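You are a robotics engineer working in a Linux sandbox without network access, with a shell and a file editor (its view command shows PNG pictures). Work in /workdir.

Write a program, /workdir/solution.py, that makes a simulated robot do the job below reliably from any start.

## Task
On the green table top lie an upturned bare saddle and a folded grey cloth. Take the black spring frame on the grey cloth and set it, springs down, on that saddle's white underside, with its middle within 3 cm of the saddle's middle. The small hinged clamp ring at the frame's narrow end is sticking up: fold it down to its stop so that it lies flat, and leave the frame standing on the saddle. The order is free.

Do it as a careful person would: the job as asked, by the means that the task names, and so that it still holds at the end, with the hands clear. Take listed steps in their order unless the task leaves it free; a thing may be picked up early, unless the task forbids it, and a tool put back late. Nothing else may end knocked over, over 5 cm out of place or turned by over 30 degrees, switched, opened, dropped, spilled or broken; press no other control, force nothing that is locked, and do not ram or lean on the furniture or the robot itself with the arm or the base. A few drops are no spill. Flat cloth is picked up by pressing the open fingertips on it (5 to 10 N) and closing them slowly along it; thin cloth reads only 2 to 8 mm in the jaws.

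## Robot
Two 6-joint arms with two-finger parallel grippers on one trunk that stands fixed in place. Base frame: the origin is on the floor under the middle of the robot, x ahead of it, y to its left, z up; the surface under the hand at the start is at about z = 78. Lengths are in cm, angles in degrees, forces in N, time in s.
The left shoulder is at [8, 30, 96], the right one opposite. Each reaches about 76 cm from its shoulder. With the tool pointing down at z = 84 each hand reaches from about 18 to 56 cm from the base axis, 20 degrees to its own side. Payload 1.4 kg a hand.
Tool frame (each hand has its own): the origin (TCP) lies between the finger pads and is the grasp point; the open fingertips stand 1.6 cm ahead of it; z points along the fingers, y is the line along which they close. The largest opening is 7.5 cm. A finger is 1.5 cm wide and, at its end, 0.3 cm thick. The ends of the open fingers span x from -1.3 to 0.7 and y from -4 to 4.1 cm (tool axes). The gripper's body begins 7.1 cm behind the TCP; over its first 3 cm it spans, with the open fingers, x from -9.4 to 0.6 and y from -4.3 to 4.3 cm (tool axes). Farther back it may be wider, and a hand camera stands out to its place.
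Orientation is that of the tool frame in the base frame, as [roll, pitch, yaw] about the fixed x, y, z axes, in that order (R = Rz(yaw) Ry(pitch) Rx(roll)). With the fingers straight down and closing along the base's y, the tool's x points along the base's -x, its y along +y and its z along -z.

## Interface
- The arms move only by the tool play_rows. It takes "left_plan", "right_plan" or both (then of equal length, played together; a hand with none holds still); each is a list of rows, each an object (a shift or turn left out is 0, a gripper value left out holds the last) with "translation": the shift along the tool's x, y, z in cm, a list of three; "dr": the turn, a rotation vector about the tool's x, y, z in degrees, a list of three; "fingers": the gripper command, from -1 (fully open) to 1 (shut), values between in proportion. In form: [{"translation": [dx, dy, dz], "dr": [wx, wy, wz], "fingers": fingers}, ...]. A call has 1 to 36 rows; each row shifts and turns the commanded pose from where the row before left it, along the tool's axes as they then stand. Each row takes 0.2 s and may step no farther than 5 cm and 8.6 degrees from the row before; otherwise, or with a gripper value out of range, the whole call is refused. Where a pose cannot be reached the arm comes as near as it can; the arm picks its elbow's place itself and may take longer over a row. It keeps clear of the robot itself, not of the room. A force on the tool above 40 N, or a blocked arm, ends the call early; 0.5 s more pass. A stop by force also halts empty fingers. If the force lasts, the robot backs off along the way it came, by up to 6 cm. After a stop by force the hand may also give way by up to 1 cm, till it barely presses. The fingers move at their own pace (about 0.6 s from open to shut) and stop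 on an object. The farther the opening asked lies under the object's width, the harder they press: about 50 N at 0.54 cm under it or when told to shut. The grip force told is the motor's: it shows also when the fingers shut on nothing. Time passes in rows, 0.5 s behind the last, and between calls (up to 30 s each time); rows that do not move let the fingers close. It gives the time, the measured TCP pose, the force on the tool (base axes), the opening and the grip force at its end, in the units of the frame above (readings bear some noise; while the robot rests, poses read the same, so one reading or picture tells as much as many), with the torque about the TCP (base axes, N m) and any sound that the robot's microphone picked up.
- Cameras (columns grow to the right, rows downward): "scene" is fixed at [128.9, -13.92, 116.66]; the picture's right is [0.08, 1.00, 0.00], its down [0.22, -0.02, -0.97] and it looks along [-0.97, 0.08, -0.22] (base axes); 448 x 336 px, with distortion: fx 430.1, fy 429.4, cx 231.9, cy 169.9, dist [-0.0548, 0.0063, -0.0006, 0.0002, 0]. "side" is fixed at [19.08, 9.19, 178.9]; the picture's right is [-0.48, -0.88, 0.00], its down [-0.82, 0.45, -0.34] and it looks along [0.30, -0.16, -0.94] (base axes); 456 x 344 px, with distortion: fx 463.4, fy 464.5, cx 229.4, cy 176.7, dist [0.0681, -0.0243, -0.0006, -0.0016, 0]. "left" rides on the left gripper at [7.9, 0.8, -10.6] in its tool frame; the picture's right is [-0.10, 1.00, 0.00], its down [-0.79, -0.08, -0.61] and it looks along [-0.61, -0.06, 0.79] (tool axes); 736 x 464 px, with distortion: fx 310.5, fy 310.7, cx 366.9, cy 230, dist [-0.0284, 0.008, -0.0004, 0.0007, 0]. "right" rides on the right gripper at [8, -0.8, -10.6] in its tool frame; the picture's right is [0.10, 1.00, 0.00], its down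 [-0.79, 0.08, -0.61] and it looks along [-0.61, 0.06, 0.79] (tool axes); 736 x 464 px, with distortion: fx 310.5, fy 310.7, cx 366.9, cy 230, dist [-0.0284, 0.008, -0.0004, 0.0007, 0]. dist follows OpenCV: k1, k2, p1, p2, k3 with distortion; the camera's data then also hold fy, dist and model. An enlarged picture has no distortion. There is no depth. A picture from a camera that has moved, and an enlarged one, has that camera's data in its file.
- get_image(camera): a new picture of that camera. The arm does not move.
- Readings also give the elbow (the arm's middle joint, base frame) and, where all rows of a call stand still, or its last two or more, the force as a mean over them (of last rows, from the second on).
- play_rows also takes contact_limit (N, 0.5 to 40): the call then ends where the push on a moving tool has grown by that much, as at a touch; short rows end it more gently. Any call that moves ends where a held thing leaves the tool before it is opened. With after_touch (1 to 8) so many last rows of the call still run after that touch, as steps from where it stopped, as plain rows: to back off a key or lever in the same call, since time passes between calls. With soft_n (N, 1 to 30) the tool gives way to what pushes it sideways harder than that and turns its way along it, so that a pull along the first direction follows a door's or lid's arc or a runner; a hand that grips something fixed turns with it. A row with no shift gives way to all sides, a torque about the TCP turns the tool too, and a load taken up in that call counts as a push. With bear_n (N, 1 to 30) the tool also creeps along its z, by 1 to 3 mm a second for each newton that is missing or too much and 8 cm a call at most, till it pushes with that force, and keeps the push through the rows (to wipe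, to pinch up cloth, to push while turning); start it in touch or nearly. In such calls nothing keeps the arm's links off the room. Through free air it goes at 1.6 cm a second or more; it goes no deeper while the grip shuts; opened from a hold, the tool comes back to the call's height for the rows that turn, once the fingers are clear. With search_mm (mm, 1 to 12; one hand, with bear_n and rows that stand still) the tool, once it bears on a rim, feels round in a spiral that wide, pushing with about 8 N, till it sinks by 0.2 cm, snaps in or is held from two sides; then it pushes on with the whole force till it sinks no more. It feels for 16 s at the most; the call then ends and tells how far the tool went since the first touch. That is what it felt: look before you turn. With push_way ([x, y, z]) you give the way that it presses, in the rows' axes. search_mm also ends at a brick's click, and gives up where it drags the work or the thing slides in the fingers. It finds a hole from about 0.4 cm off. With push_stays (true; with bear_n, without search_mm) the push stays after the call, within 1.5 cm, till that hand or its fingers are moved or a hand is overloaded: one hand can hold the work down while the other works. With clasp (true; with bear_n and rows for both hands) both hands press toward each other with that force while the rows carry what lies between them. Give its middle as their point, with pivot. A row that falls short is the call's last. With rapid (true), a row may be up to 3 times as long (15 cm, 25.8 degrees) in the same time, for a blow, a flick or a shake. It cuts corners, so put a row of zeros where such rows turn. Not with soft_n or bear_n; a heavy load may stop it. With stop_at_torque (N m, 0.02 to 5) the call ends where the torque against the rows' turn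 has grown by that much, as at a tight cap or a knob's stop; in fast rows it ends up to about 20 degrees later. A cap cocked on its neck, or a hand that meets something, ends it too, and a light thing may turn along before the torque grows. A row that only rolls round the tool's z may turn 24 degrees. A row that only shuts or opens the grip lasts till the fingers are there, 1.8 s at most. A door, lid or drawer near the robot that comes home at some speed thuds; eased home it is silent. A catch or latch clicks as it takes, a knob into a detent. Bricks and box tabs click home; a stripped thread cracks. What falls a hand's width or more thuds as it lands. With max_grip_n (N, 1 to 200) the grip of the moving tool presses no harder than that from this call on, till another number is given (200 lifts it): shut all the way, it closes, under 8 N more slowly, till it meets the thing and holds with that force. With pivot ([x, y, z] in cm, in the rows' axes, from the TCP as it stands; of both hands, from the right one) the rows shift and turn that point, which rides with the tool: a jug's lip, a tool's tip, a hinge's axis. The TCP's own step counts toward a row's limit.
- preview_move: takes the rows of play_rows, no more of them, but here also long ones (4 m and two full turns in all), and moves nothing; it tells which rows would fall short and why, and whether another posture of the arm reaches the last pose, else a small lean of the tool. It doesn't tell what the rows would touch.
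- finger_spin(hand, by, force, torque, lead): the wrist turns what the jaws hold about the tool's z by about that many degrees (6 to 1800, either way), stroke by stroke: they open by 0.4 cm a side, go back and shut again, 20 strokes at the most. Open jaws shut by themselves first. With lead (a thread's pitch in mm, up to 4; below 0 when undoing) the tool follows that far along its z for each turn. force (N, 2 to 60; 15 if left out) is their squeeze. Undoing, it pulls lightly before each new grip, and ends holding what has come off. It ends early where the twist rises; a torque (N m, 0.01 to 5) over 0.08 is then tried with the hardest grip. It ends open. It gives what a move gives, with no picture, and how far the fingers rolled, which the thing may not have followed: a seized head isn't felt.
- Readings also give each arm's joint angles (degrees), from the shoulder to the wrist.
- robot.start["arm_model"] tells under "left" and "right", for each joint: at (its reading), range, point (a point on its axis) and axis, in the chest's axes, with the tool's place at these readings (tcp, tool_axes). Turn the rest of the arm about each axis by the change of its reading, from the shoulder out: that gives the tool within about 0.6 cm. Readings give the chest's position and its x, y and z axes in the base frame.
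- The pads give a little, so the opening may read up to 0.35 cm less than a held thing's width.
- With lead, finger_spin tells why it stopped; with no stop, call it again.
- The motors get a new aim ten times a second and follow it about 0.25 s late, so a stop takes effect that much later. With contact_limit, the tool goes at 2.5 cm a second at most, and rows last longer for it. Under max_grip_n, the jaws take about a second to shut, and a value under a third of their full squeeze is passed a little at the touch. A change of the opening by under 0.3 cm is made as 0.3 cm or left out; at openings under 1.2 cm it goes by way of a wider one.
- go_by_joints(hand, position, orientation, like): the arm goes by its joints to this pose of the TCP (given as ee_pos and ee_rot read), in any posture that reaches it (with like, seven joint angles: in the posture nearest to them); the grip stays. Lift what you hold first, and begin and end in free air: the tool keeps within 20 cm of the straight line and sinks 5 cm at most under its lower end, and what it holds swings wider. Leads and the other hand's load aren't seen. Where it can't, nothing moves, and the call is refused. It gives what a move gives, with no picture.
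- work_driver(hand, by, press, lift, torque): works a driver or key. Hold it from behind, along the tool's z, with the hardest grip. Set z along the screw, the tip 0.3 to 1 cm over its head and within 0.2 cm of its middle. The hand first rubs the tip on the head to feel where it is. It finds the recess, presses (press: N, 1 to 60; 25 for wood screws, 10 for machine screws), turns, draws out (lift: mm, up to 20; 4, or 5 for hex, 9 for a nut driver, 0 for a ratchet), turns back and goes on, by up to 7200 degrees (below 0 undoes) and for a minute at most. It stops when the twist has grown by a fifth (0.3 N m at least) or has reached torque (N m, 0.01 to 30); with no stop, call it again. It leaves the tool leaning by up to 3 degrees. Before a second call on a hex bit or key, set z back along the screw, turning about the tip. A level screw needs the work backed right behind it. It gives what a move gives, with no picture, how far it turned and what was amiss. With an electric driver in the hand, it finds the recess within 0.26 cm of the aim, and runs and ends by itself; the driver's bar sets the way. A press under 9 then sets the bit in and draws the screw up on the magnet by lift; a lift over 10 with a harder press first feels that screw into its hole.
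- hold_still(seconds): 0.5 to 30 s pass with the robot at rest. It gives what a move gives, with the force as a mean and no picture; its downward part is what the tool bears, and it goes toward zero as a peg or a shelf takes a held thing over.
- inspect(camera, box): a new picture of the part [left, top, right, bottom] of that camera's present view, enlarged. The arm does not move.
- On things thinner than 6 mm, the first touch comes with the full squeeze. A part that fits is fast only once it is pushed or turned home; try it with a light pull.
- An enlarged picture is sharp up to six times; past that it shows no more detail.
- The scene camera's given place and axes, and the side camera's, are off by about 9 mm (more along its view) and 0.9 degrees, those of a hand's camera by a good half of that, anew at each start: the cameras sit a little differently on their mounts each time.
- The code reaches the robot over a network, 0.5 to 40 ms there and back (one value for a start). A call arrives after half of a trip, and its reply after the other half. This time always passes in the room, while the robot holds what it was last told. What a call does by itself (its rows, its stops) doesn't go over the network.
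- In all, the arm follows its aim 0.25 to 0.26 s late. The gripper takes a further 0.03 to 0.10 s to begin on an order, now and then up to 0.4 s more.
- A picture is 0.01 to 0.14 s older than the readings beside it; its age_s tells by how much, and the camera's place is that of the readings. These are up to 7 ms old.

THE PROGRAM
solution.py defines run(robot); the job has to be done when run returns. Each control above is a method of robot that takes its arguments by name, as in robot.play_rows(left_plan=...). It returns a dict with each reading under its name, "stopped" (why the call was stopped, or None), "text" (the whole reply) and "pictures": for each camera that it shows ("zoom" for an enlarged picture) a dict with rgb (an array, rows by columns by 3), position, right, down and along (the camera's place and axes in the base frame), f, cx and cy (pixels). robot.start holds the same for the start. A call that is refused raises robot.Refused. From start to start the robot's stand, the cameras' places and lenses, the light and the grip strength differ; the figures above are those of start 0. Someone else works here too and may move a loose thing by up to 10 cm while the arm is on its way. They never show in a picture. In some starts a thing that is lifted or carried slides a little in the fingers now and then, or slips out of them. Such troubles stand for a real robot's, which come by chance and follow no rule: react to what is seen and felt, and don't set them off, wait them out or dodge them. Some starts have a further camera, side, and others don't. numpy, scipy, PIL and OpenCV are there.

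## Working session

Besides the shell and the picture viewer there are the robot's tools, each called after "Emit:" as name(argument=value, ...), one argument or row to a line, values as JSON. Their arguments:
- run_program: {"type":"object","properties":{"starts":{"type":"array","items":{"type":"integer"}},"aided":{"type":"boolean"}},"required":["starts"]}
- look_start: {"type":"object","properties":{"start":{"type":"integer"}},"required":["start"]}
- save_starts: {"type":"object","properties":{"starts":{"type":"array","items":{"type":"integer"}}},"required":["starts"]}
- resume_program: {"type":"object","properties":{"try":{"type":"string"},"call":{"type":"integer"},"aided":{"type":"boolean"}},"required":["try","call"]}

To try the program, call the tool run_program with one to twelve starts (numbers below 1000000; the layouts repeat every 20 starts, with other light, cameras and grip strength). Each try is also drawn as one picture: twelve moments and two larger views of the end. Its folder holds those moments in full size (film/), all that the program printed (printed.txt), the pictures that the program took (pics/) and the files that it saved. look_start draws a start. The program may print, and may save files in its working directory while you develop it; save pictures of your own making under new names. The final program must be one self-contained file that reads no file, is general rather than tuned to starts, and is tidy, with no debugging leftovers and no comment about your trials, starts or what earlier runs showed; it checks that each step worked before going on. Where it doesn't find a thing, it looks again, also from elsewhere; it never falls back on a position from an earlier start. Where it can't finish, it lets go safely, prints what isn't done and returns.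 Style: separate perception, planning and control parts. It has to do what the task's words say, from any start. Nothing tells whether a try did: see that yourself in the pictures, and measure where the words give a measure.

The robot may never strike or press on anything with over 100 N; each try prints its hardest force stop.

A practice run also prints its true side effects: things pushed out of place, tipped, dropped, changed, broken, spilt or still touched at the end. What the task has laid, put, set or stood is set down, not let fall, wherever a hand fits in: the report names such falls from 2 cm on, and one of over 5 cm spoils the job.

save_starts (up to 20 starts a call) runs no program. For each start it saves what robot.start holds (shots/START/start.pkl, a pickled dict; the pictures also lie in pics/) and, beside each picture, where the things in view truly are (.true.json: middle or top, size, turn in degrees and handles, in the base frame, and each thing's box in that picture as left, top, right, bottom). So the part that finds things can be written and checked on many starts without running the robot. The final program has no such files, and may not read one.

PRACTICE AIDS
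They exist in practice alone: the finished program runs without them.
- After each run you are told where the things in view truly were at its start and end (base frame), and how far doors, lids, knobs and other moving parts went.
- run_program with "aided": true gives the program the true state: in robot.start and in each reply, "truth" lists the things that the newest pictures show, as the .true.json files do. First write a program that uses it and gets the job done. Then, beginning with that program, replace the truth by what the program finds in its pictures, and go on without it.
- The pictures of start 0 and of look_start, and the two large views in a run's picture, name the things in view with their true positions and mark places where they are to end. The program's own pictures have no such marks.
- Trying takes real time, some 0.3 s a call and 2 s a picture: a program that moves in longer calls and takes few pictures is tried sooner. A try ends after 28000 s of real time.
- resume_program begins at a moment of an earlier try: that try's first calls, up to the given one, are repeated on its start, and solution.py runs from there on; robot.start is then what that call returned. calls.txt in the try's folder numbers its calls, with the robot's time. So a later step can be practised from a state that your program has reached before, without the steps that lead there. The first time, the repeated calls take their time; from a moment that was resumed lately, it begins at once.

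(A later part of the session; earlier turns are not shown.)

Emit:
run_program(
  starts=[5024,7325,10426,23527,48128,90329,123430,250031,377732,504033,761234,999935],
)

```text
start 5024: the program ran to its end; ended at 88 s after 59 calls; force stops 0; side effects: none; picture: runs/031_start5024/film.png
truly, at the start (base frame, cm): spring frame middle [56.9, 18.0, 84.3], turned -90.0 degrees; bicycle saddle middle [55.9, -12.6, 82.4], turned -111.0 degrees; seat post clamp middle [58.6, 18.0, 89.3], turned to 80.0 degrees (shut 0.0, open 100.0); flange nut middle [51.0, -26.6, 78.3], turned -50.0 degrees; flange nut middle [55.1, -31.6, 78.3], turned -21.0 degrees; flange nut middle [57.0, -28.7, 78.3], turned -67.0 degrees; flange nut middle [57.2, -30.0, 78.3], turned -44.0 degrees; flange nut middle [58.9, -27.0, 78.3], turned -90.0 degrees; folded cleaning cloth middle [57.0, 18.0, 79.0], turned -90.0 degrees; torn bag of nuts middle [72.2, -33.7, 79.4]; water bottle middle [67.9, -60.0, 81.0], turned -53.0 degrees; bottle cap middle [59.3, -66.6, 81.0], turned -53.0 degrees
truly, at the end (base frame, cm): spring frame middle [55.0, -12.9, 90.1], turned -135.0 degrees; bicycle saddle middle [55.9, -12.6, 82.4], turned -111.0 degrees; seat post clamp middle [57.3, -15.3, 93.2], turned to -0.0 degrees (shut 0.0, open 100.0); flange nut middle [51.0, -26.6, 78.3], turned -50.0 degrees; flange nut middle [55.1, -31.6, 78.3], turned -21.0 degrees; flange nut middle [57.2, -30.0, 78.3], turned -44.0 degrees; flange nut middle [57.0, -28.7, 78.3], turned -67.0 degrees; flange nut middle [58.9, -27.0, 78.3], turned -90.0 degrees; folded cleaning cloth middle [57.0, 18.0, 79.0], turned -90.0 degrees; torn bag of nuts middle [72.2, -33.7, 79.4]; bottle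 cap middle [59.3, -66.6, 81.0], turned -53.0 degrees; water bottle middle [67.9, -60.0, 81.0], turned -53.0 degrees
truly, parts that move: seat post clamp turns from 0 (shut) to 100 (open) degrees: 80 at the start, -0 to 80 on the way, -0 at the end; seat post clamp turns from 0 (shut) to 100 (open) degrees: 25.3 at the start, -0 to 25.3 on the way, -0 at the end; seat post clamp turns from 0 (shut) to 100 (open) degrees: -0 at the start, -0 to -0 on the way, -0 at the end; seat post clamp turns from 0 (shut) to 100 (open) degrees: -0 at the start, -0 to -0 on the way, -0 at the end; seat post clamp turns from 0 (shut) to 100 (open) degrees: -0 at the start, -0 to -0 on the way, -0 at the end

start 7325: the program ran to its end; ended at 90 s after 57 calls; force stops 0; side effects: none; picture: runs/031_start7325/film.png
truly, at the start (base frame, cm): spring frame middle [56.9, 13.0, 84.3], turned -90.0 degrees; bicycle saddle middle [55.9, -17.6, 82.4], turned -111.0 degrees; seat post clamp middle [58.6, 13.0, 89.3], turned to 80.0 degrees (shut 0.0, open 100.0); flange nut middle [51.0, -31.6, 78.3], turned -50.0 degrees; flange nut middle [55.1, -36.6, 78.3], turned -21.0 degrees; flange nut middle [57.0, -33.7, 78.3], turned -67.0 degrees; flange nut middle [57.2, -35.0, 78.3], turned -44.0 degrees; flange nut middle [58.9, -32.0, 78.3], turned -90.0 degrees; folded cleaning cloth middle [57.0, 13.0, 79.0], turned -90.0 degrees; torn bag of nuts middle [72.2, -38.7, 79.4]
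truly, at the end (base frame, cm): spring frame middle [55.3, -17.9, 90.1], turned -137.0 degrees; bicycle saddle middle [55.9, -17.6, 82.4], turned -111.0 degrees; seat post clamp middle [57.5, -20.3, 93.2], turned to -0.0 degrees (shut 0.0, open 100.0); flange nut middle [51.0, -31.6, 78.3], turned -50.0 degrees; flange nut middle [55.1, -36.6, 78.3], turned -21.0 degrees; flange nut middle [57.0, -33.7, 78.3], turned -67.0 degrees; flange nut middle [57.2, -35.0, 78.3], turned -44.0 degrees; flange nut middle [58.9, -32.0, 78.3], turned -90.0 degrees; folded cleaning cloth middle [57.0, 13.0, 79.0], turned -90.0 degrees; torn bag of nuts middle [72.2, -38.7, 79.4]; bottle cap middle [59.3, -71.6, 81.0], turned -53.0 degrees
truly, parts that move: seat post clamp turns from 0 (shut) to 100 (open) degrees: 80 at the start, -0 to 80 on the way, -0 at the end; seat post clamp turns from 0 (shut) to 100 (open) degrees: 22.8 at the start, -0 to 22.8 on the way, -0 at the end; seat post clamp turns from 0 (shut) to 100 (open) degrees: -0 at the start, -0 to -0 on the way, -0 at the end; seat post clamp turns from 0 (shut) to 100 (open) degrees: -0 at the start, -0 to -0 on the way, -0 at the end; seat post clamp turns from 0 (shut) to 100 (open) degrees: -0 at the start, -0 to -0 on the way, -0 at the end

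start 10426: the program ran to its end; ended at 90 s after 61 calls; force stops 0; side effects: none; picture: runs/031_start10426/film.png
truly, at the start (base frame, cm): spring frame middle [51.9, 13.0, 84.3], turned -90.0 degrees; bicycle saddle middle [50.9, -17.6, 82.4], turned -111.0 degrees; seat post clamp middle [53.6, 13.0, 89.3], turned to 80.0 degrees (shut 0.0, open 100.0); flange nut middle [46.0, -31.6, 78.3], turned -50.0 degrees; flange nut middle [50.1, -36.6, 78.3], turned -21.0 degrees; flange nut middle [52.0, -33.7, 78.3], turned -67.0 degrees; flange nut middle [52.2, -35.0, 78.3], turned -44.0 degrees; flange nut middle [53.9, -32.0, 78.3], turned -90.0 degrees; folded cleaning cloth middle [52.0, 13.0, 79.0], turned -90.0 degrees; torn bag of nuts middle [67.2, -38.7, 79.4]; water bottle middle [62.9, -65.0, 81.0], turned -53.0 degrees
truly, at the end (base frame, cm): spring frame middle [49.9, -17.2, 90.1], turned -137.0 degrees; bicycle saddle middle [50.9, -17.6, 82.4], turned -111.0 degrees; seat post clamp middle [52.1, -19.6, 93.2], turned to -0.0 degrees (shut 0.0, open 100.0); flange nut middle [46.0, -31.6, 78.3], turned -50.0 degrees; flange nut middle [50.1, -36.6, 78.3], turned -21.0 degrees; flange nut middle [52.2, -35.0, 78.3], turned -44.0 degrees; flange nut middle [52.0, -33.7, 78.3], turned -67.0 degrees; flange nut middle [53.9, -32.0, 78.3], turned -90.0 degrees; folded cleaning cloth middle [52.0, 13.0, 79.0], turned -90.0 degrees; torn bag of nuts middle [67.2, -38.7, 79.4]; bottle cap middle [54.3, -71.6, 81.0], turned -53.0 degrees; water bottle middle [62.9, -65.0, 81.0], turned -53.0 degrees
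truly, parts that move: seat post clamp turns from 0 (shut) to 100 (open) degrees: 80 at the start, -0 to 80 on the way, -0 at the end; seat post clamp turns from 0 (shut) to 100 (open) degrees: 22.6 at the start, -0 to 22.6 on the way, -0 at the end; seat post clamp turns from 0 (shut) to 100 (open) degrees: -0 at the start, -0 to -0 on the way, -0 at the end; seat post clamp turns from 0 (shut) to 100 (open) degrees: -0 at the start, -0 to -0 on the way, -0 at the end; seat post clamp turns from 0 (shut) to 100 (open) degrees: -0 at the start, -0 to -0 on the way, -0 at the end

start 23527: the program ran to its end; ended at 89 s after 62 calls; force stops 0; side effects: none; picture: runs/031_start23527/film.png
truly, at the start (base frame, cm): spring frame middle [56.9, 18.0, 84.3], turned -90.0 degrees; bicycle saddle middle [55.9, -12.6, 82.4], turned -111.0 degrees; seat post clamp middle [58.6, 18.0, 89.3], turned to 80.0 degrees (shut 0.0, open 100.0); flange nut middle [51.0, -26.6, 78.3], turned -50.0 degrees; flange nut middle [55.1, -31.6, 78.3], turned -21.0 degrees; flange nut middle [57.0, -28.7, 78.3], turned -67.0 degrees; flange nut middle [57.2, -30.0, 78.3], turned -44.0 degrees; flange nut middle [58.9, -27.0, 78.3], turned -90.0 degrees; folded cleaning cloth middle [57.0, 18.0, 79.0], turned -90.0 degrees; torn bag of nuts middle [72.2, -33.7, 79.4]; water bottle middle [67.9, -60.0, 81.0], turned -53.0 degrees
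truly, at the end (base frame, cm): spring frame middle [55.8, -12.9, 90.1], turned -135.0 degrees; bicycle saddle middle [55.9, -12.6, 82.4], turned -111.0 degrees; seat post clamp middle [58.2, -15.2, 93.2], turned to -0.0 degrees (shut 0.0, open 100.0); flange nut middle [51.0, -26.6, 78.3], turned -50.0 degrees; flange nut middle [55.1, -31.6, 78.3], turned -21.0 degrees; flange nut middle [57.2, -30.0, 78.3], turned -44.0 degrees; flange nut middle [57.0, -28.7, 78.3], turned -67.0 degrees; flange nut middle [58.9, -27.0, 78.3], turned -90.0 degrees; folded cleaning cloth middle [57.0, 18.0, 79.0], turned -90.0 degrees; bottle cap middle [59.3, -66.6, 81.0], turned -53.0 degrees; torn bag of nuts middle [72.2, -33.7, 79.4]; water bottle middle [67.9, -60.0, 81.0], turned -53.0 degrees
truly, parts that move: seat post clamp turns from 0 (shut) to 100 (open) degrees: 80 at the start, -0 to 80 on the way, -0 at the end; seat post clamp turns from 0 (shut) to 100 (open) degrees: 22.3 at the start, -0 to 22.3 on the way, -0 at the end; seat post clamp turns from 0 (shut) to 100 (open) degrees: -0 at the start, -0 to -0 on the way, -0 at the end; seat post clamp turns from 0 (shut) to 100 (open) degrees: -0 at the start, -0 to -0 on the way, -0 at the end; seat post clamp turns from 0 (shut) to 100 (open) degrees: -0 at the start, -0 to -0 on the way, -0 at the end

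start 48128: the program ran to its end; ended at 99 s after 66 calls; force stops 0; side effects: none; picture: runs/031_start48128/film.png
truly, at the start (base frame, cm): spring frame middle [56.9, 13.0, 84.3], turned -90.0 degrees; bicycle saddle middle [55.9, -17.6, 82.4], turned -111.0 degrees; seat post clamp middle [58.6, 13.0, 89.3], turned to 80.0 degrees (shut 0.0, open 100.0); flange nut middle [51.0, -31.6, 78.3], turned -50.0 degrees; flange nut middle [55.1, -36.6, 78.3], turned -21.0 degrees; flange nut middle [57.0, -33.7, 78.3], turned -67.0 degrees; flange nut middle [57.2, -35.0, 78.3], turned -44.0 degrees; flange nut middle [58.9, -32.0, 78.3], turned -90.0 degrees; folded cleaning cloth middle [57.0, 13.0, 79.0], turned -90.0 degrees; torn bag of nuts middle [72.2, -38.7, 79.4]
truly, at the end (base frame, cm): spring frame middle [56.6, -17.4, 90.1], turned -84.0 degrees; bicycle saddle middle [55.9, -17.6, 82.4], turned -111.0 degrees; seat post clamp middle [59.9, -17.1, 93.2], turned to -0.0 degrees (shut 0.0, open 100.0); flange nut middle [51.0, -31.6, 78.3], turned -50.0 degrees; flange nut middle [55.1, -36.6, 78.3], turned -21.0 degrees; flange nut middle [57.0, -33.7, 78.3], turned -67.0 degrees; flange nut middle [57.2, -35.0, 78.3], turned -44.0 degrees; flange nut middle [58.9, -32.0, 78.3], turned -90.0 degrees; folded cleaning cloth middle [57.0, 13.0, 79.0], turned -90.0 degrees; torn bag of nuts middle [72.2, -38.7, 79.4]; bottle cap middle [59.3, -71.6, 81.0], turned -53.0 degrees
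truly, parts that move: seat post clamp turns from 0 (shut) to 100 (open) degrees: 80 at the start, -0 to 80 on the way, -0 at the end; seat post clamp turns from 0 (shut) to 100 (open) degrees: 30.1 at the start, 21.1 to 30.1 on the way, 21.1 at the end; seat post clamp turns from 0 (shut) to 100 (open) degrees: -0 at the start, -0 to -0 on the way, -0 at the end; seat post clamp turns from 0 (shut) to 100 (open) degrees: -0 at the start, -0 to -0 on the way, -0 at the end; seat post clamp turns from 0 (shut) to 100 (open) degrees: 6.6 at the start, 6.6 to 6.6 on the way, 6.6 at the end; seat post clamp turns from 0 (shut) to 100 (open) degrees: 6.1 at the start, -0 to 6.1 on the way, -0 at the end; seat post clamp turns from 0 (shut) to 100 (open) degrees: -0 at the start, -0 to -0 on the way, -0 at the end

start 90329: the program ran to its end; ended at 84 s after 57 calls; force stops 0; side effects: none; picture: runs/031_start90329/film.png
truly, at the start (base frame, cm): spring frame middle [51.9, 13.0, 84.3], turned -90.0 degrees; bicycle saddle middle [50.9, -17.6, 82.4], turned -111.0 degrees; seat post clamp middle [53.6, 13.0, 89.3], turned to 80.0 degrees (shut 0.0, open 100.0); flange nut middle [46.0, -31.6, 78.3], turned -50.0 degrees; flange nut middle [50.1, -36.6, 78.3], turned -21.0 degrees; flange nut middle [52.0, -33.7, 78.3], turned -67.0 degrees; flange nut middle [52.2, -35.0, 78.3], turned -44.0 degrees; flange nut middle [53.9, -32.0, 78.3], turned -90.0 degrees; folded cleaning cloth middle [52.0, 13.0, 79.0], turned -90.0 degrees; torn bag of nuts middle [67.2, -38.7, 79.4]; water bottle middle [62.9, -65.0, 81.0], turned -53.0 degrees; bottle cap middle [54.3, -71.6, 81.0], turned -53.0 degrees
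truly, at the end (base frame, cm): spring frame middle [50.8, -18.0, 90.1], turned -136.0 degrees; bicycle saddle middle [50.9, -17.6, 82.4], turned -111.0 degrees; seat post clamp middle [53.0, -20.4, 93.2], turned to -0.0 degrees (shut 0.0, open 100.0); flange nut middle [46.0, -31.6, 78.3], turned -50.0 degrees; flange nut middle [50.1, -36.6, 78.3], turned -21.0 degrees; flange nut middle [52.2, -35.0, 78.3], turned -44.0 degrees; flange nut middle [52.0, -33.7, 78.3], turned -67.0 degrees; flange nut middle [53.9, -32.0, 78.3], turned -90.0 degrees; folded cleaning cloth middle [52.0, 13.0, 79.0], turned -90.0 degrees; torn bag of nuts middle [67.2, -38.7, 79.4]; bottle cap middle [54.3, -71.6, 81.0], turned -53.0 degrees; water bottle middle [62.9, -65.0, 81.0], turned -53.0 degrees
truly, parts that move: seat post clamp turns from 0 (shut) to 100 (open) degrees: 80 at the start, -0 to 80 on the way, -0 at the end; seat post clamp turns from 0 (shut) to 100 (open) degrees: 26.7 at the start, -0 to 26.7 on the way, -0 at the end; seat post clamp turns from 0 (shut) to 100 (open) degrees: -0 at the start, -0 to -0 on the way, -0 at the end; seat post clamp turns from 0 (shut) to 100 (open) degrees: -0 at the start, -0 to -0 on the way, -0 at the end; seat post clamp turns from 0 (shut) to 100 (open) degrees: -0 at the start, -0 to -0 on the way, -0 at the end

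start 123430: the program ran to its end; ended at 94 s after 61 calls; force stops 0; side effects: none; picture: runs/031_start123430/film.png
truly, at the start (base frame, cm): spring frame middle [56.9, 18.0, 84.3], turned -90.0 degrees; bicycle saddle middle [55.9, -12.6, 82.4], turned -111.0 degrees; seat post clamp middle [58.6, 18.0, 89.3], turned to 80.0 degrees (shut 0.0, open 100.0); flange nut middle [51.0, -26.6, 78.3], turned -50.0 degrees; flange nut middle [55.1, -31.6, 78.3], turned -21.0 degrees; flange nut middle [57.0, -28.7, 78.3], turned -67.0 degrees; flange nut middle [57.2, -30.0, 78.3], turned -44.0 degrees; flange nut middle [58.9, -27.0, 78.3], turned -90.0 degrees; folded cleaning cloth middle [57.0, 18.0, 79.0], turned -90.0 degrees; torn bag of nuts middle [72.2, -33.7, 79.4]; water bottle middle [67.9, -60.0, 81.0], turned -53.0 degrees; bottle cap middle [59.3, -66.6, 81.0], turned -53.0 degrees
truly, at the end (base frame, cm): spring frame middle [56.1, -12.6, 90.1], turned -134.0 degrees; bicycle saddle middle [55.9, -12.6, 82.4], turned -111.0 degrees; seat post clamp middle [58.4, -14.9, 93.2], turned to -0.0 degrees (shut 0.0, open 100.0); flange nut middle [51.0, -26.6, 78.3], turned -50.0 degrees; flange nut middle [55.1, -31.6, 78.3], turned -21.0 degrees; flange nut middle [57.2, -30.0, 78.3], turned -44.0 degrees; flange nut middle [57.0, -28.7, 78.3], turned -67.0 degrees; flange nut middle [58.9, -27.0, 78.3], turned -90.0 degrees; folded cleaning cloth middle [57.0, 18.0, 79.0], turned -90.0 degrees; bottle cap middle [59.3, -66.6, 81.0], turned -53.0 degrees; torn bag of nuts middle [72.2, -33.7, 79.4]; water bottle middle [67.9, -60.0, 81.0], turned -53.0 degrees
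truly, parts that move: seat post clamp turns from 0 (shut) to 100 (open) degrees: 80 at the start, -0 to 80 on the way, -0 at the end; seat post clamp turns from 0 (shut) to 100 (open) degrees: 17 at the start, -0 to 17 on the way, -0 at the end; seat post clamp turns from 0 (shut) to 100 (open) degrees: -0 at the start, -0 to -0 on the way, -0 at the end; seat post clamp turns from 0 (shut) to 100 (open) degrees: -0 at the start, -0 to -0 on the way, -0 at the end

start 250031: the program ran to its end; ended at 155 s after 95 calls; force stops 0; side effects: none; picture: runs/031_start250031/film.png
truly, at the start (base frame, cm): spring frame middle [56.9, 13.0, 84.3], turned -90.0 degrees; bicycle saddle middle [55.9, -17.6, 82.4], turned -111.0 degrees; seat post clamp middle [58.6, 13.0, 89.3], turned to 80.0 degrees (shut 0.0, open 100.0); flange nut middle [51.0, -31.6, 78.3], turned -50.0 degrees; flange nut middle [55.1, -36.6, 78.3], turned -21.0 degrees; flange nut middle [57.0, -33.7, 78.3], turned -67.0 degrees; flange nut middle [57.2, -35.0, 78.3], turned -44.0 degrees; flange nut middle [58.9, -32.0, 78.3], turned -90.0 degrees; folded cleaning cloth middle [57.0, 13.0, 79.0], turned -90.0 degrees; torn bag of nuts middle [72.2, -38.7, 79.4]
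truly, at the end (base frame, cm): spring frame middle [55.3, -17.5, 90.1], turned -135.0 degrees; bicycle saddle middle [55.9, -17.6, 82.4], turned -111.0 degrees; seat post clamp middle [57.6, -19.8, 93.2], turned to -0.0 degrees (shut 0.0, open 100.0); flange nut middle [51.0, -31.6, 78.3], turned -50.0 degrees; flange nut middle [55.1, -36.6, 78.3], turned -21.0 degrees; flange nut middle [57.0, -33.7, 78.3], turned -67.0 degrees; flange nut middle [57.2, -35.0, 78.3], turned -44.0 degrees; flange nut middle [58.9, -32.0, 78.3], turned -90.0 degrees; folded cleaning cloth middle [57.0, 13.0, 79.0], turned -90.0 degrees; torn bag of nuts middle [72.2, -38.7, 79.4]
truly, parts that move: seat post clamp turns from 0 (shut) to 100 (open) degrees: 80 at the start, -0 to 80 on the way, -0 at the end; seat post clamp turns from 0 (shut) to 100 (open) degrees: 10.7 at the start, -0 to 10.7 on the way, -0 at the end; seat post clamp turns from 0 (shut) to 100 (open) degrees: -0 at the start, -0 to -0 on the way, -0 at the end; seat post clamp turns from 0 (shut) to 100 (open) degrees: -0 at the start, -0 to -0 on the way, -0 at the end
Looking again: stopped in row 5 (left hand): the held thing left the tool; the commanded pose is now the measured one

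start 377732: the program ran to its end; ended at 150 s after 98 calls; force stops 0; side effects: none; picture: runs/031_start377732/film.png
truly, at the start (base frame, cm): spring frame middle [51.9, 13.0, 84.3], turned -90.0 degrees; bicycle saddle middle [50.9, -17.6, 82.4], turned -111.0 degrees; seat post clamp middle [53.6, 13.0, 89.3], turned to 80.0 degrees (shut 0.0, open 100.0); flange nut middle [46.0, -31.6, 78.3], turned -50.0 degrees; flange nut middle [50.1, -36.6, 78.3], turned -21.0 degrees; flange nut middle [52.0, -33.7, 78.3], turned -67.0 degrees; flange nut middle [52.2, -35.0, 78.3], turned -44.0 degrees; flange nut middle [53.9, -32.0, 78.3], turned -90.0 degrees; folded cleaning cloth middle [52.0, 13.0, 79.0], turned -90.0 degrees; torn bag of nuts middle [67.2, -38.7, 79.4]; water bottle middle [62.9, -65.0, 81.0], turned -53.0 degrees
truly, at the end (base frame, cm): spring frame middle [50.5, -17.6, 90.1], turned -135.0 degrees; bicycle saddle middle [50.9, -17.6, 82.4], turned -111.0 degrees; seat post clamp middle [52.8, -19.9, 93.2], turned to -0.0 degrees (shut 0.0, open 100.0); flange nut middle [46.0, -31.6, 78.3], turned -50.0 degrees; flange nut middle [50.1, -36.6, 78.3], turned -21.0 degrees; flange nut middle [52.0, -33.7, 78.3], turned -67.0 degrees; flange nut middle [52.2, -35.0, 78.3], turned -44.0 degrees; flange nut middle [53.9, -32.0, 78.3], turned -90.0 degrees; folded cleaning cloth middle [52.1, 14.0, 79.0], turned -92.0 degrees; torn bag of nuts middle [67.2, -38.7, 79.4]; bottle cap middle [54.3, -71.6, 81.0], turned -53.0 degrees; water bottle middle [62.9, -65.0, 81.0], turned -53.0 degrees
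truly, parts that move: seat post clamp turns from 0 (shut) to 100 (open) degrees: 80 at the start, -0 to 80 on the way, -0 at the end; seat post clamp turns from 0 (shut) to 100 (open) degrees: 10.8 at the start, -0 to 10.8 on the way, -0 at the end; seat post clamp turns from 0 (shut) to 100 (open) degrees: -0 at the start, -0 to -0 on the way, -0 at the end; seat post clamp turns from 0 (shut) to 100 (open) degrees: -0 at the start, -0 to -0 on the way, -0 at the end
Looking again: stopped in row 8 (left hand): the held thing left the tool; the commanded pose is now the measured one
Looking again: the spring frame has left the fingers

start 504033: the program ran to its end; ended at 92 s after 61 calls; force stops 0; side effects: none; picture: runs/031_start504033/film.png
truly, at the start (base frame, cm): spring frame middle [56.9, 18.0, 84.3], turned -90.0 degrees; bicycle saddle middle [55.9, -12.6, 82.4], turned -111.0 degrees; seat post clamp middle [58.6, 18.0, 89.3], turned to 80.0 degrees (shut 0.0, open 100.0); flange nut middle [51.0, -26.6, 78.3], turned -50.0 degrees; flange nut middle [55.1, -31.6, 78.3], turned -21.0 degrees; flange nut middle [57.0, -28.7, 78.3], turned -67.0 degrees; flange nut middle [57.2, -30.0, 78.3], turned -44.0 degrees; flange nut middle [58.9, -27.0, 78.3], turned -90.0 degrees; folded cleaning cloth middle [57.0, 18.0, 79.0], turned -90.0 degrees; torn bag of nuts middle [72.2, -33.7, 79.4]; water bottle middle [67.9, -60.0, 81.0], turned -53.0 degrees
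truly, at the end (base frame, cm): spring frame middle [55.4, -12.9, 90.1], turned -136.0 degrees; bicycle saddle middle [55.9, -12.6, 82.4], turned -111.0 degrees; seat post clamp middle [57.7, -15.3, 93.2], turned to -0.0 degrees (shut 0.0, open 100.0); flange nut middle [51.0, -26.6, 78.3], turned -50.0 degrees; flange nut middle [55.1, -31.6, 78.3], turned -21.0 degrees; flange nut middle [57.2, -30.0, 78.3], turned -44.0 degrees; flange nut middle [57.0, -28.7, 78.3], turned -67.0 degrees; flange nut middle [58.9, -27.0, 78.3], turned -90.0 degrees; folded cleaning cloth middle [57.0, 18.0, 79.0], turned -90.0 degrees; bottle cap middle [59.3, -66.6, 81.0], turned -53.0 degrees; torn bag of nuts middle [72.2, -33.7, 79.4]; water bottle middle [67.9, -60.0, 81.0], turned -53.0 degrees
truly, parts that move: seat post clamp turns from 0 (shut) to 100 (open) degrees: 80 at the start, -0 to 80 on the way, -0 at the end; seat post clamp turns from 0 (shut) to 100 (open) degrees: 32.9 at the start, -0 to 32.9 on the way, -0 at the end; seat post clamp turns from 0 (shut) to 100 (open) degrees: -0 at the start, -0 to -0 on the way, -0 at the end; seat post clamp turns from 0 (shut) to 100 (open) degrees: -0 at the start, -0 to -0 on the way, -0 at the end; seat post clamp turns from 0 (shut) to 100 (open) degrees: -0 at the start, -0 to -0 on the way, -0 at the end

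start 761234: the program ran to its end; ended at 92 s after 61 calls; force stops 0; side effects: none; picture: runs/031_start761234/film.png
truly, at the start (base frame, cm): spring frame middle [56.9, 13.0, 84.3], turned -90.0 degrees; bicycle saddle middle [55.9, -17.6, 82.4], turned -111.0 degrees; seat post clamp middle [58.6, 13.0, 89.3], turned to 80.0 degrees (shut 0.0, open 100.0); flange nut middle [51.0, -31.6, 78.3], turned -50.0 degrees; flange nut middle [55.1, -36.6, 78.3], turned -21.0 degrees; flange nut middle [57.0, -33.7, 78.3], turned -67.0 degrees; flange nut middle [57.2, -35.0, 78.3], turned -44.0 degrees; flange nut middle [58.9, -32.0, 78.3], turned -90.0 degrees; folded cleaning cloth middle [57.0, 13.0, 79.0], turned -90.0 degrees; torn bag of nuts middle [72.2, -38.7, 79.4]
truly, at the end (base frame, cm): spring frame middle [55.5, -17.9, 90.1], turned -135.0 degrees; bicycle saddle middle [55.9, -17.6, 82.4], turned -111.0 degrees; seat post clamp middle [57.8, -20.2, 93.2], turned to -0.0 degrees (shut 0.0, open 100.0); flange nut middle [51.0, -31.6, 78.3], turned -50.0 degrees; flange nut middle [55.1, -36.6, 78.3], turned -21.0 degrees; flange nut middle [57.0, -33.7, 78.3], turned -67.0 degrees; flange nut middle [57.2, -35.0, 78.3], turned -44.0 degrees; flange nut middle [58.9, -32.0, 78.3], turned -90.0 degrees; folded cleaning cloth middle [57.0, 13.0, 79.0], turned -90.0 degrees; torn bag of nuts middle [72.2, -38.7, 79.4]
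truly, parts that move: seat post clamp turns from 0 (shut) to 100 (open) degrees: 80 at the start, -0 to 80 on the way, -0 at the end; seat post clamp turns from 0 (shut) to 100 (open) degrees: 32.3 at the start, -0 to 32.3 on the way, -0 at the end; seat post clamp turns from 0 (shut) to 100 (open) degrees: -0 at the start, -0 to -0 on the way, -0 at the end; seat post clamp turns from 0 (shut) to 100 (open) degrees: -0 at the start, -0 to -0 on the way, -0 at the end; seat post clamp turns from 0 (shut) to 100 (open) degrees: -0 at the start, -0 to -0 on the way, -0 at the end

start 999935: the program ran to its end; ended at 92 s after 64 calls; force stops 0; side effects: none; picture: runs/031_start999935/film.png
truly, at the start (base frame, cm): spring frame middle [56.9, 18.0, 84.3], turned -90.0 degrees; bicycle saddle middle [55.9, -12.6, 82.4], turned -111.0 degrees; seat post clamp middle [58.6, 18.0, 89.3], turned to 80.0 degrees (shut 0.0, open 100.0); flange nut middle [51.0, -26.6, 78.3], turned -50.0 degrees; flange nut middle [55.1, -31.6, 78.3], turned -21.0 degrees; flange nut middle [57.0, -28.7, 78.3], turned -67.0 degrees; flange nut middle [57.2, -30.0, 78.3], turned -44.0 degrees; flange nut middle [58.9, -27.0, 78.3], turned -90.0 degrees; folded cleaning cloth middle [57.0, 18.0, 79.0], turned -90.0 degrees; torn bag of nuts middle [72.2, -33.7, 79.4]; water bottle middle [67.9, -60.0, 81.0], turned -53.0 degrees; bottle cap middle [59.3, -66.6, 81.0], turned -53.0 degrees
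truly, at the end (base frame, cm): spring frame middle [56.0, -12.9, 90.1], turned -135.0 degrees; bicycle saddle middle [55.9, -12.6, 82.4], turned -111.0 degrees; seat post clamp middle [58.3, -15.3, 93.2], turned to -0.0 degrees (shut 0.0, open 100.0); flange nut middle [51.0, -26.6, 78.3], turned -50.0 degrees; flange nut middle [55.1, -31.6, 78.3], turned -21.0 degrees; flange nut middle [57.2, -30.0, 78.3], turned -44.0 degrees; flange nut middle [57.0, -28.7, 78.3], turned -67.0 degrees; flange nut middle [58.9, -27.0, 78.3], turned -90.0 degrees; folded cleaning cloth middle [57.1, 18.0, 79.0], turned -90.0 degrees; bottle cap middle [59.3, -66.6, 81.0], turned -53.0 degrees; torn bag of nuts middle [72.2, -33.7, 79.4]; water bottle middle [67.9, -60.0, 81.0], turned -53.0 degrees
truly, parts that move: seat post clamp turns from 0 (shut) to 100 (open) degrees: 80 at the start, -0 to 80 on the way, -0 at the end; seat post clamp turns from 0 (shut) to 100 (open) degrees: 10.4 at the start, -0 to 10.4 on the way, -0 at the end; seat post clamp turns from 0 (shut) to 100 (open) degrees: -0 at the start, -0 to -0 on the way, -0 at the end; seat post clamp turns from 0 (shut) to 100 (open) degrees: -0 at the start, -0 to -0 on the way, -0 at the end
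```

View /workdir/runs/031_start250031/film.png

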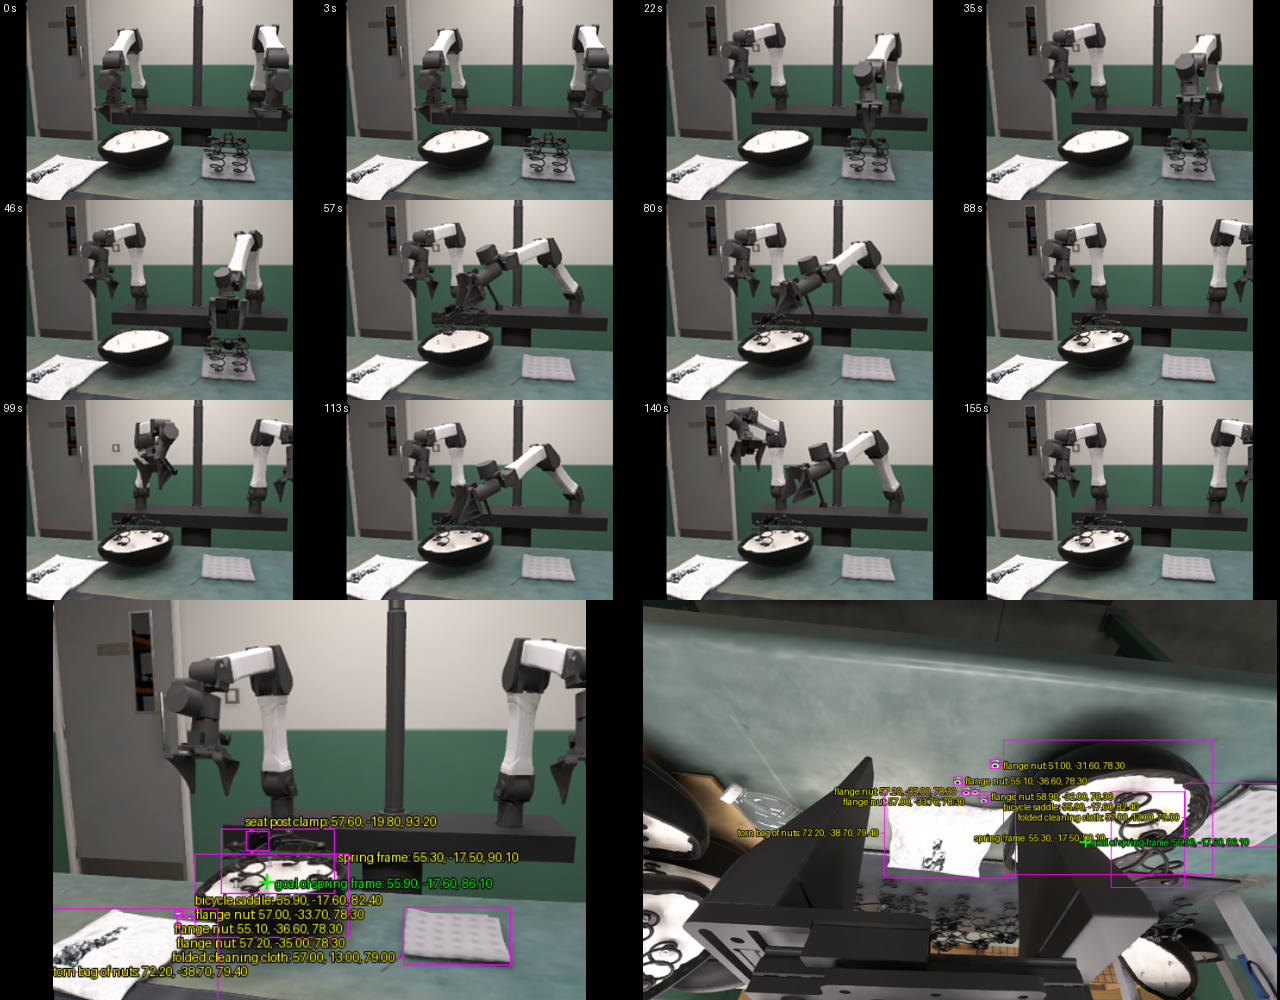

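View /workdir/runs/031_start377732/film.png

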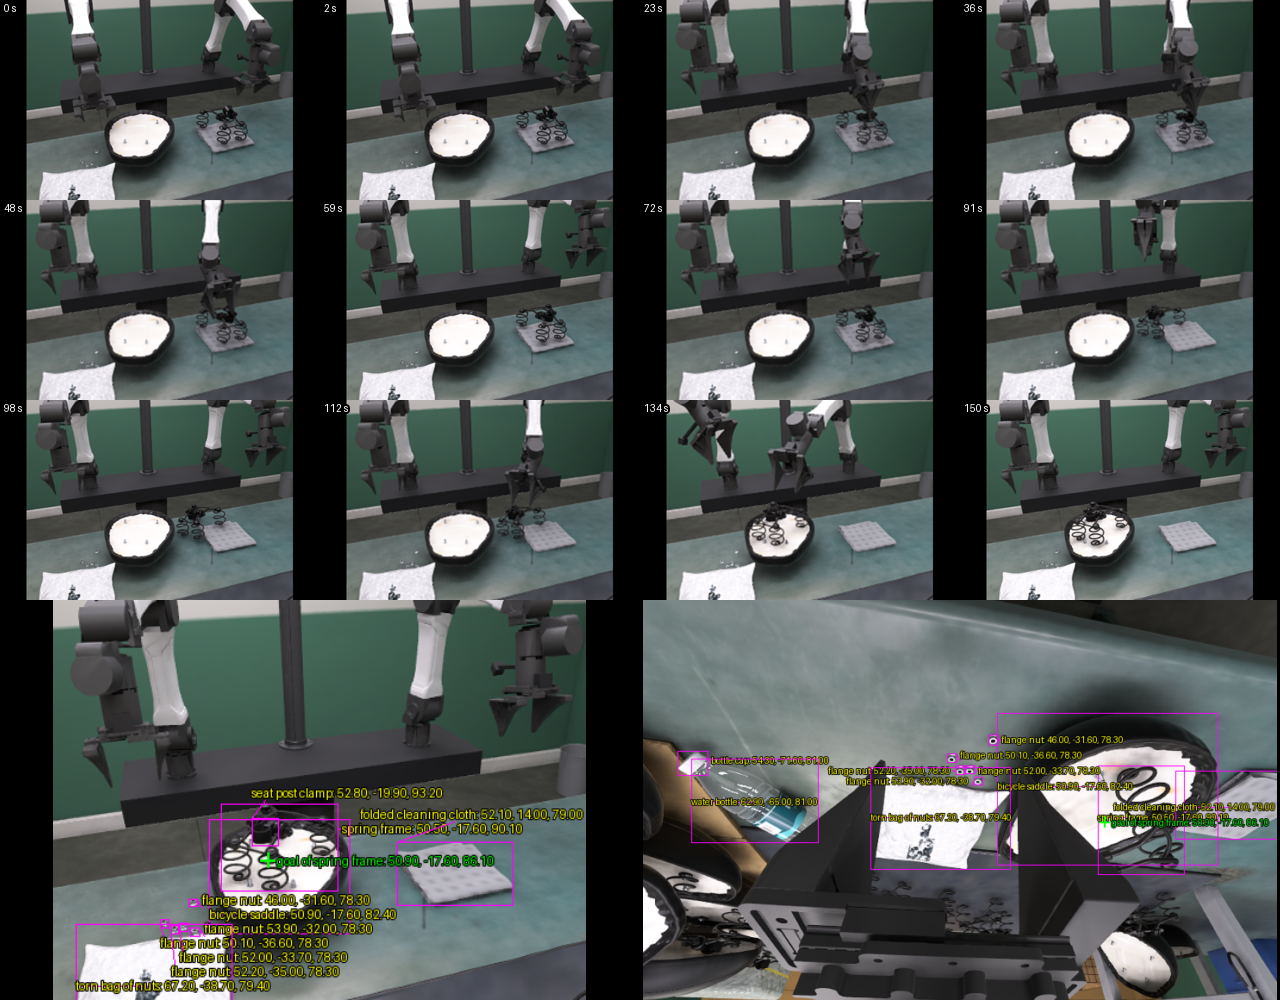

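View /workdir/runs/031_start48128/film.png

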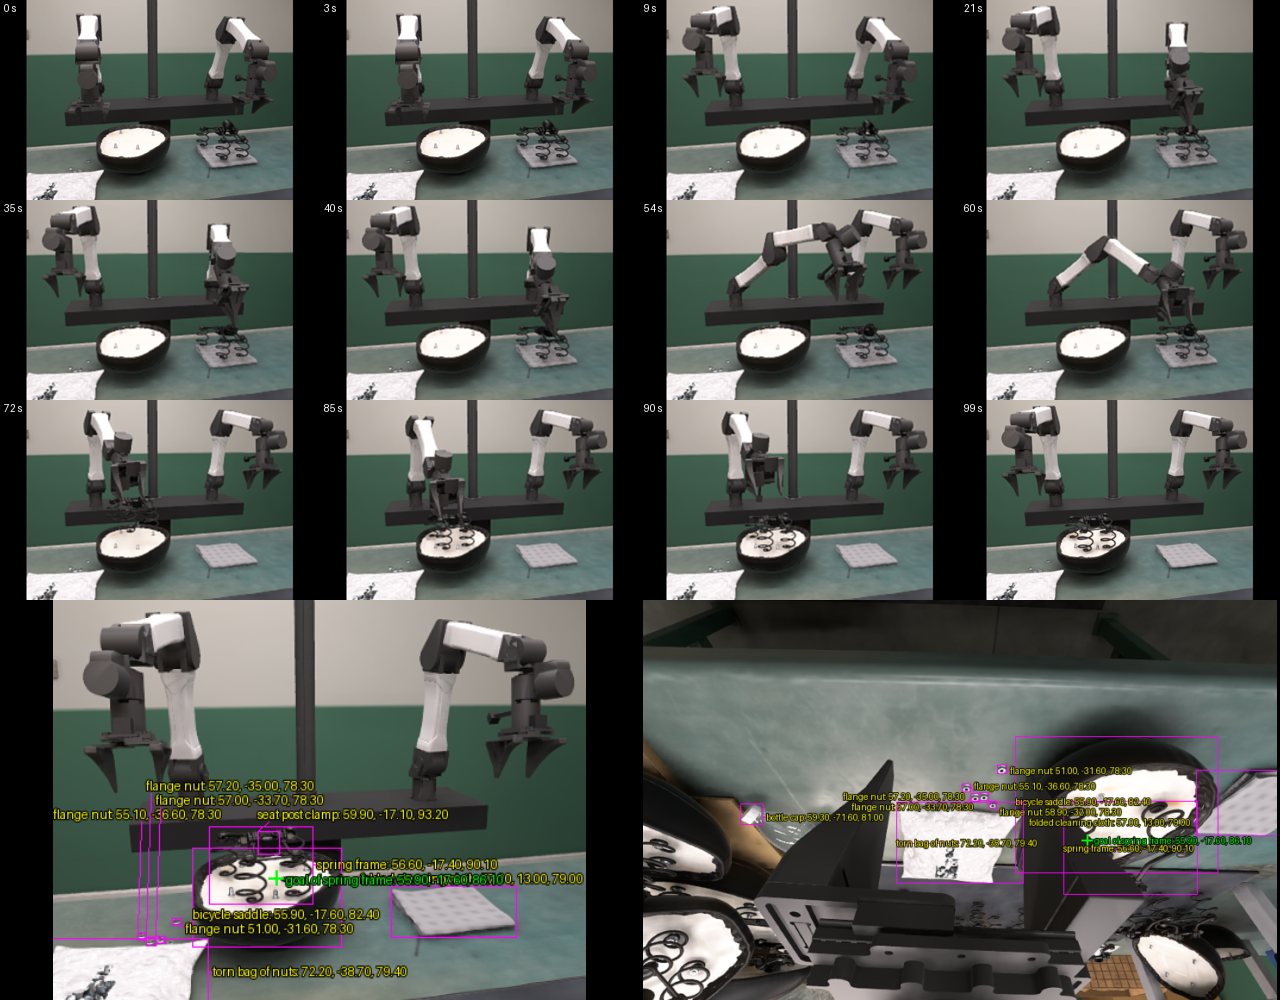

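```bash
cd /workdir && for d in runs/031_*; do echo $d hold: $(grep hold_still $d/calls.txt | tr '\n' ';') pics: $(ls $d/pics | grep -c side); done; for s in 250031 377732; do awk '{printf "%s:%s:%s ",$1,$2,substr($4,1,3)}' runs/031_start$s/calls.txt; echo; done
```

```text
runs/031_start10426 hold: pics: 6
runs/031_start123430 hold: pics: 6
runs/031_start23527 hold: pics: 6
runs/031_start250031 hold: 50 78.0 s hold_still; pics: 10
runs/031_start377732 hold: 37 53.2 s hold_still;59 89.0 s hold_still; pics: 14
runs/031_start48128 hold: pics: 6
runs/031_start5024 hold: pics: 6
runs/031_start504033 hold: pics: 6
runs/031_start7325 hold: pics: 6
runs/031_start761234 hold: pics: 6
runs/031_start90329 hold: pics: 6
runs/031_start999935 hold: pics: 6
1:0.7:get 2:0.7:get 3:2.6:get 4:2.7:get 5:8.3:pla 6:9.4:pla 7:10.5:pla 8:12.3:pla 9:12.3:get 10:14.8:pla 11:16.3:pla 12:16.3:get 13:18.4:pla 14:22.1:pla 15:23.8:pla 16:24.8:pla 17:24.8:get 18:26.7:pla 19:29.6:pla 20:31.3:pla 21:33.5:pla 22:34.2:pla 23:34.9:pla 24:34.9:get 25:37.9:pla 26:40.1:pla 27:41.4:pla 28:41.4:get 29:44.2:pla 30:44.2:get 31:46.1:pla 32:47.6:pla 33:49.1:pla 34:51.4:pla 35:51.4:ins 36:51.4:ins 37:56.0:pla 38:57.3:pla 39:59.5:pla 40:59.5:get 41:60.1:ins 42:60.1:ins 43:66.4:pla 44:66.5:get 45:67.0:ins 46:67.0:ins 47:73.4:pla 48:74.9:pla 49:77.0:pla 50:78.0:hol 51:80.3:pla 52:82.2:pla 53:83.9:pla 54:84.6:go_ 55:88.3:pla 56:88.3:get 57:88.4:get 58:90.1:get 59:90.1:get 60:99.3:pla 61:99.3:get 62:102.6:pla 63:106.1:pla 64:106.1:get 65:108.5:pla 66:109.3:pla 67:109.3:get 68:111.1:pla 69:112.6:pla 70:113.3:pla 71:114.0:pla 72:115.5:pla 73:117.2:pla 74:117.2:ins 75:117.2:ins 76:121.3:pla 77:122.8:pla 78:124.9:pla 79:124.9:get 80:125.4:ins 81:125.4:ins 82:131.4:pla 83:133.1:pla 84:135.0:pla 85:135.9:pla 86:137.7:pla 87:139.6:pla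 88:143.4:pla 89:146.2:pla 90:146.2:get 91:150.7:pla 92:150.7:get 93:150.9:ins 94:151.0:ins 95:155.5:pla 
1:0.8:get 2:0.9:get 3:2.5:get 4:2.5:get 5:9.2:pla 6:10.3:pla 7:11.4:pla 8:13.2:pla 9:13.2:get 10:15.7:pla 11:17.1:pla 12:17.1:get 13:18.7:pla 14:19.5:pla 15:23.0:pla 16:24.7:pla 17:25.7:pla 18:25.7:get 19:27.7:pla 20:30.6:pla 21:32.3:pla 22:34.6:pla 23:35.3:pla 24:36.0:pla 25:36.8:pla 26:36.8:get 27:39.7:pla 28:40.9:pla 29:42.0:pla 30:42.0:get 31:44.3:pla 32:44.3:get 33:46.2:pla 34:47.7:pla 35:49.2:pla 36:52.0:pla 37:53.2:hol 38:55.1:pla 39:56.2:pla 40:57.0:go_ 41:59.3:pla 42:59.3:get 43:59.4:get 44:61.2:get 45:61.2:get 46:72.5:pla 47:72.5:get 48:74.7:pla 49:74.7:get 50:77.1:pla 51:77.2:get 52:78.9:pla 53:80.5:pla 54:81.9:pla 55:84.2:pla 56:84.3:ins 57:84.3:ins 58:87.8:pla 59:89.0:hol 60:90.9:pla 61:92.0:pla 62:92.8:go_ 63:95.7:pla 64:95.7:get 65:95.8:get 66:97.5:get 67:97.6:get 68:105.8:pla 69:105.8:get 70:108.3:pla 71:108.3:get 72:110.4:pla 73:110.4:get 74:112.0:pla 75:113.5:pla 76:114.9:pla 77:117.3:pla 78:117.3:ins 79:117.3:ins 80:120.7:pla 81:122.8:pla 82:122.8:get 83:123.4:ins 84:123.5:ins 85:127.2:pla 86:128.2:pla 87:130.1:pla 88:131.0:pla 89:132.0:pla 90:133.9:pla 91:137.5:pla 92:140.3:pla 93:140.3:get 94:144.1:pla 95:144.1:get 96:144.6:ins 97:144.7:ins 98:149.6:pla 
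```

```bash
cd /workdir && cat > solution.py <<'E'
def run(robot):
    s = robot.start
    print(s["stopped"], s["left_ee_pos"], s["left_ee_rot"], s["left_width"], s["left_gripper_force"], s.get("sound"))
    r = robot.get_image(camera="left")
    th = r["truth"]; th = th["things"] if isinstance(th, dict) else th
    print([(t["name"], t["centre"], t.get("yaw"), t.get("tilt")) for t in th if t["name"] == "spring frame"])
E
```

```text
(no output)
```

Emit:
resume_program(
  try="031_start250031",
  call=48,
  aided=true,
)

```text
start 250031: the program ran to its end; ended at 75 s after 1 calls; force stops 0; side effects: saddle frame is still touched; picture: runs/032_start250031/film.png
truly, at the start (base frame, cm): spring frame middle [56.9, 13.0, 84.3], turned -90.0 degrees; bicycle saddle middle [55.9, -17.6, 82.4], turned -111.0 degrees; seat post clamp middle [58.6, 13.0, 89.3], turned to 80.0 degrees (shut 0.0, open 100.0); flange nut middle [51.0, -31.6, 78.3], turned -50.0 degrees; flange nut middle [55.1, -36.6, 78.3], turned -21.0 degrees; flange nut middle [57.0, -33.7, 78.3], turned -67.0 degrees; flange nut middle [57.2, -35.0, 78.3], turned -44.0 degrees; flange nut middle [58.9, -32.0, 78.3], turned -90.0 degrees; folded cleaning cloth middle [57.0, 13.0, 79.0], turned -90.0 degrees; torn bag of nuts middle [72.2, -38.7, 79.4]
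truly, at the end (base frame, cm): spring frame middle [55.3, -17.7, 91.4], turned -135.0 degrees; bicycle saddle middle [55.9, -17.6, 82.4], turned -111.0 degrees; seat post clamp middle [57.9, -20.4, 93.8], turned to -0.0 degrees (shut 0.0, open 100.0); flange nut middle [51.0, -31.6, 78.3], turned -50.0 degrees; flange nut middle [58.9, -32.0, 78.3], turned -90.0 degrees; flange nut middle [57.0, -33.7, 78.3], turned -67.0 degrees; flange nut middle [57.2, -35.0, 78.3], turned -44.0 degrees; flange nut middle [55.1, -36.6, 78.3], turned -21.0 degrees; torn bag of nuts middle [72.2, -38.7, 79.4]; folded cleaning cloth middle [57.0, 13.0, 79.0], turned -90.0 degrees
truly, parts that move: seat post clamp turns from 0 (shut) to 100 (open) degrees: 80 at the start, -0 to 80 on the way, -0 at the end
None [55.45, -16.62, 95.15] [-179.8, 68.3, 133.9] 4.97 55.5 None
[('spring frame', [55.3, -17.7, 91.4], -135.0, 11)]
```

Emit:
resume_program(
  try="031_start250031",
  call=49,
  aided=true,
)

```text
start 250031: the program ran to its end; ended at 77 s after 1 calls; force stops 0; side effects: none; picture: runs/033_start250031/film.png
truly, at the start (base frame, cm): spring frame middle [56.9, 13.0, 84.3], turned -90.0 degrees; bicycle saddle middle [55.9, -17.6, 82.4], turned -111.0 degrees; seat post clamp middle [58.6, 13.0, 89.3], turned to 80.0 degrees (shut 0.0, open 100.0); flange nut middle [51.0, -31.6, 78.3], turned -50.0 degrees; flange nut middle [55.1, -36.6, 78.3], turned -21.0 degrees; flange nut middle [57.0, -33.7, 78.3], turned -67.0 degrees; flange nut middle [57.2, -35.0, 78.3], turned -44.0 degrees; flange nut middle [58.9, -32.0, 78.3], turned -90.0 degrees; folded cleaning cloth middle [57.0, 13.0, 79.0], turned -90.0 degrees; torn bag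 of nuts middle [72.2, -38.7, 79.4]
truly, at the end (base frame, cm): spring frame middle [55.3, -18.1, 90.1], turned -139.0 degrees; bicycle saddle middle [55.9, -17.6, 82.4], turned -111.0 degrees; seat post clamp middle [57.4, -20.6, 93.2], turned to -0.0 degrees (shut 0.0, open 100.0); flange nut middle [51.0, -31.6, 78.3], turned -50.0 degrees; flange nut middle [58.9, -32.0, 78.3], turned -90.0 degrees; flange nut middle [57.0, -33.7, 78.3], turned -67.0 degrees; flange nut middle [57.2, -35.0, 78.3], turned -44.0 degrees; flange nut middle [55.1, -36.6, 78.3], turned -21.0 degrees; torn bag of nuts middle [72.2, -38.7, 79.4]; folded cleaning cloth middle [57.0, 13.0, 79.0], turned -90.0 degrees
truly, parts that move: seat post clamp turns from 0 (shut) to 100 (open) degrees: 80 at the start, -0 to 80 on the way, -0 at the end
stopped in row 5 (left hand): the held thing left the tool; the commanded pose is now the measured one [55.41, -16.55, 94.61] [-179.8, 68.1, 134.0] 0.0 37.3 None
[('spring frame', [55.3, -18.1, 90.1], -139.0, 0)]
```

Emit:
resume_program(
  try="031_start377732",
  call=57,
  aided=true,
)

```text
start 377732: the program ran to its end; ended at 84 s after 1 calls; force stops 0; side effects: saddle frame is still touched; picture: runs/034_start377732/film.png
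truly, at the start (base frame, cm): spring frame middle [51.9, 13.0, 84.3], turned -90.0 degrees; bicycle saddle middle [50.9, -17.6, 82.4], turned -111.0 degrees; seat post clamp middle [53.6, 13.0, 89.3], turned to 80.0 degrees (shut 0.0, open 100.0); flange nut middle [46.0, -31.6, 78.3], turned -50.0 degrees; flange nut middle [50.1, -36.6, 78.3], turned -21.0 degrees; flange nut middle [52.0, -33.7, 78.3], turned -67.0 degrees; flange nut middle [52.2, -35.0, 78.3], turned -44.0 degrees; flange nut middle [53.9, -32.0, 78.3], turned -90.0 degrees; folded cleaning cloth middle [52.0, 13.0, 79.0], turned -90.0 degrees; torn bag of nuts middle [67.2, -38.7, 79.4]; water bottle middle [62.9, -65.0, 81.0], turned -53.0 degrees
truly, at the end (base frame, cm): spring frame middle [50.9, 13.1, 94.8], turned -91.0 degrees; bicycle saddle middle [50.9, -17.6, 82.4], turned -111.0 degrees; seat post clamp middle [54.2, 13.0, 97.8], turned to -0.0 degrees (shut 0.0, open 100.0); folded cleaning cloth middle [52.0, 12.9, 79.0], turned -90.0 degrees; flange nut middle [46.0, -31.6, 78.3], turned -50.0 degrees; flange nut middle [50.1, -36.6, 78.3], turned -21.0 degrees; flange nut middle [52.0, -33.7, 78.3], turned -67.0 degrees; flange nut middle [52.2, -35.0, 78.3], turned -44.0 degrees; flange nut middle [53.9, -32.0, 78.3], turned -90.0 degrees; torn bag of nuts middle [67.2, -38.7, 79.4]; bottle cap middle [54.3, -71.6, 81.0], turned -53.0 degrees; water bottle middle [62.9, -65.0, 81.0], turned -53.0 degrees
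truly, parts that move: seat post clamp turns from 0 (shut) to 100 (open) degrees: 80 at the start, -0 to 80 on the way, -0 at the end
None [50.42, 13.36, 96.89] [-177.4, 55.4, -177.5] 5.98 54.9 None
[('spring frame', [50.9, 13.1, 94.8], -91.0, 1)]
```

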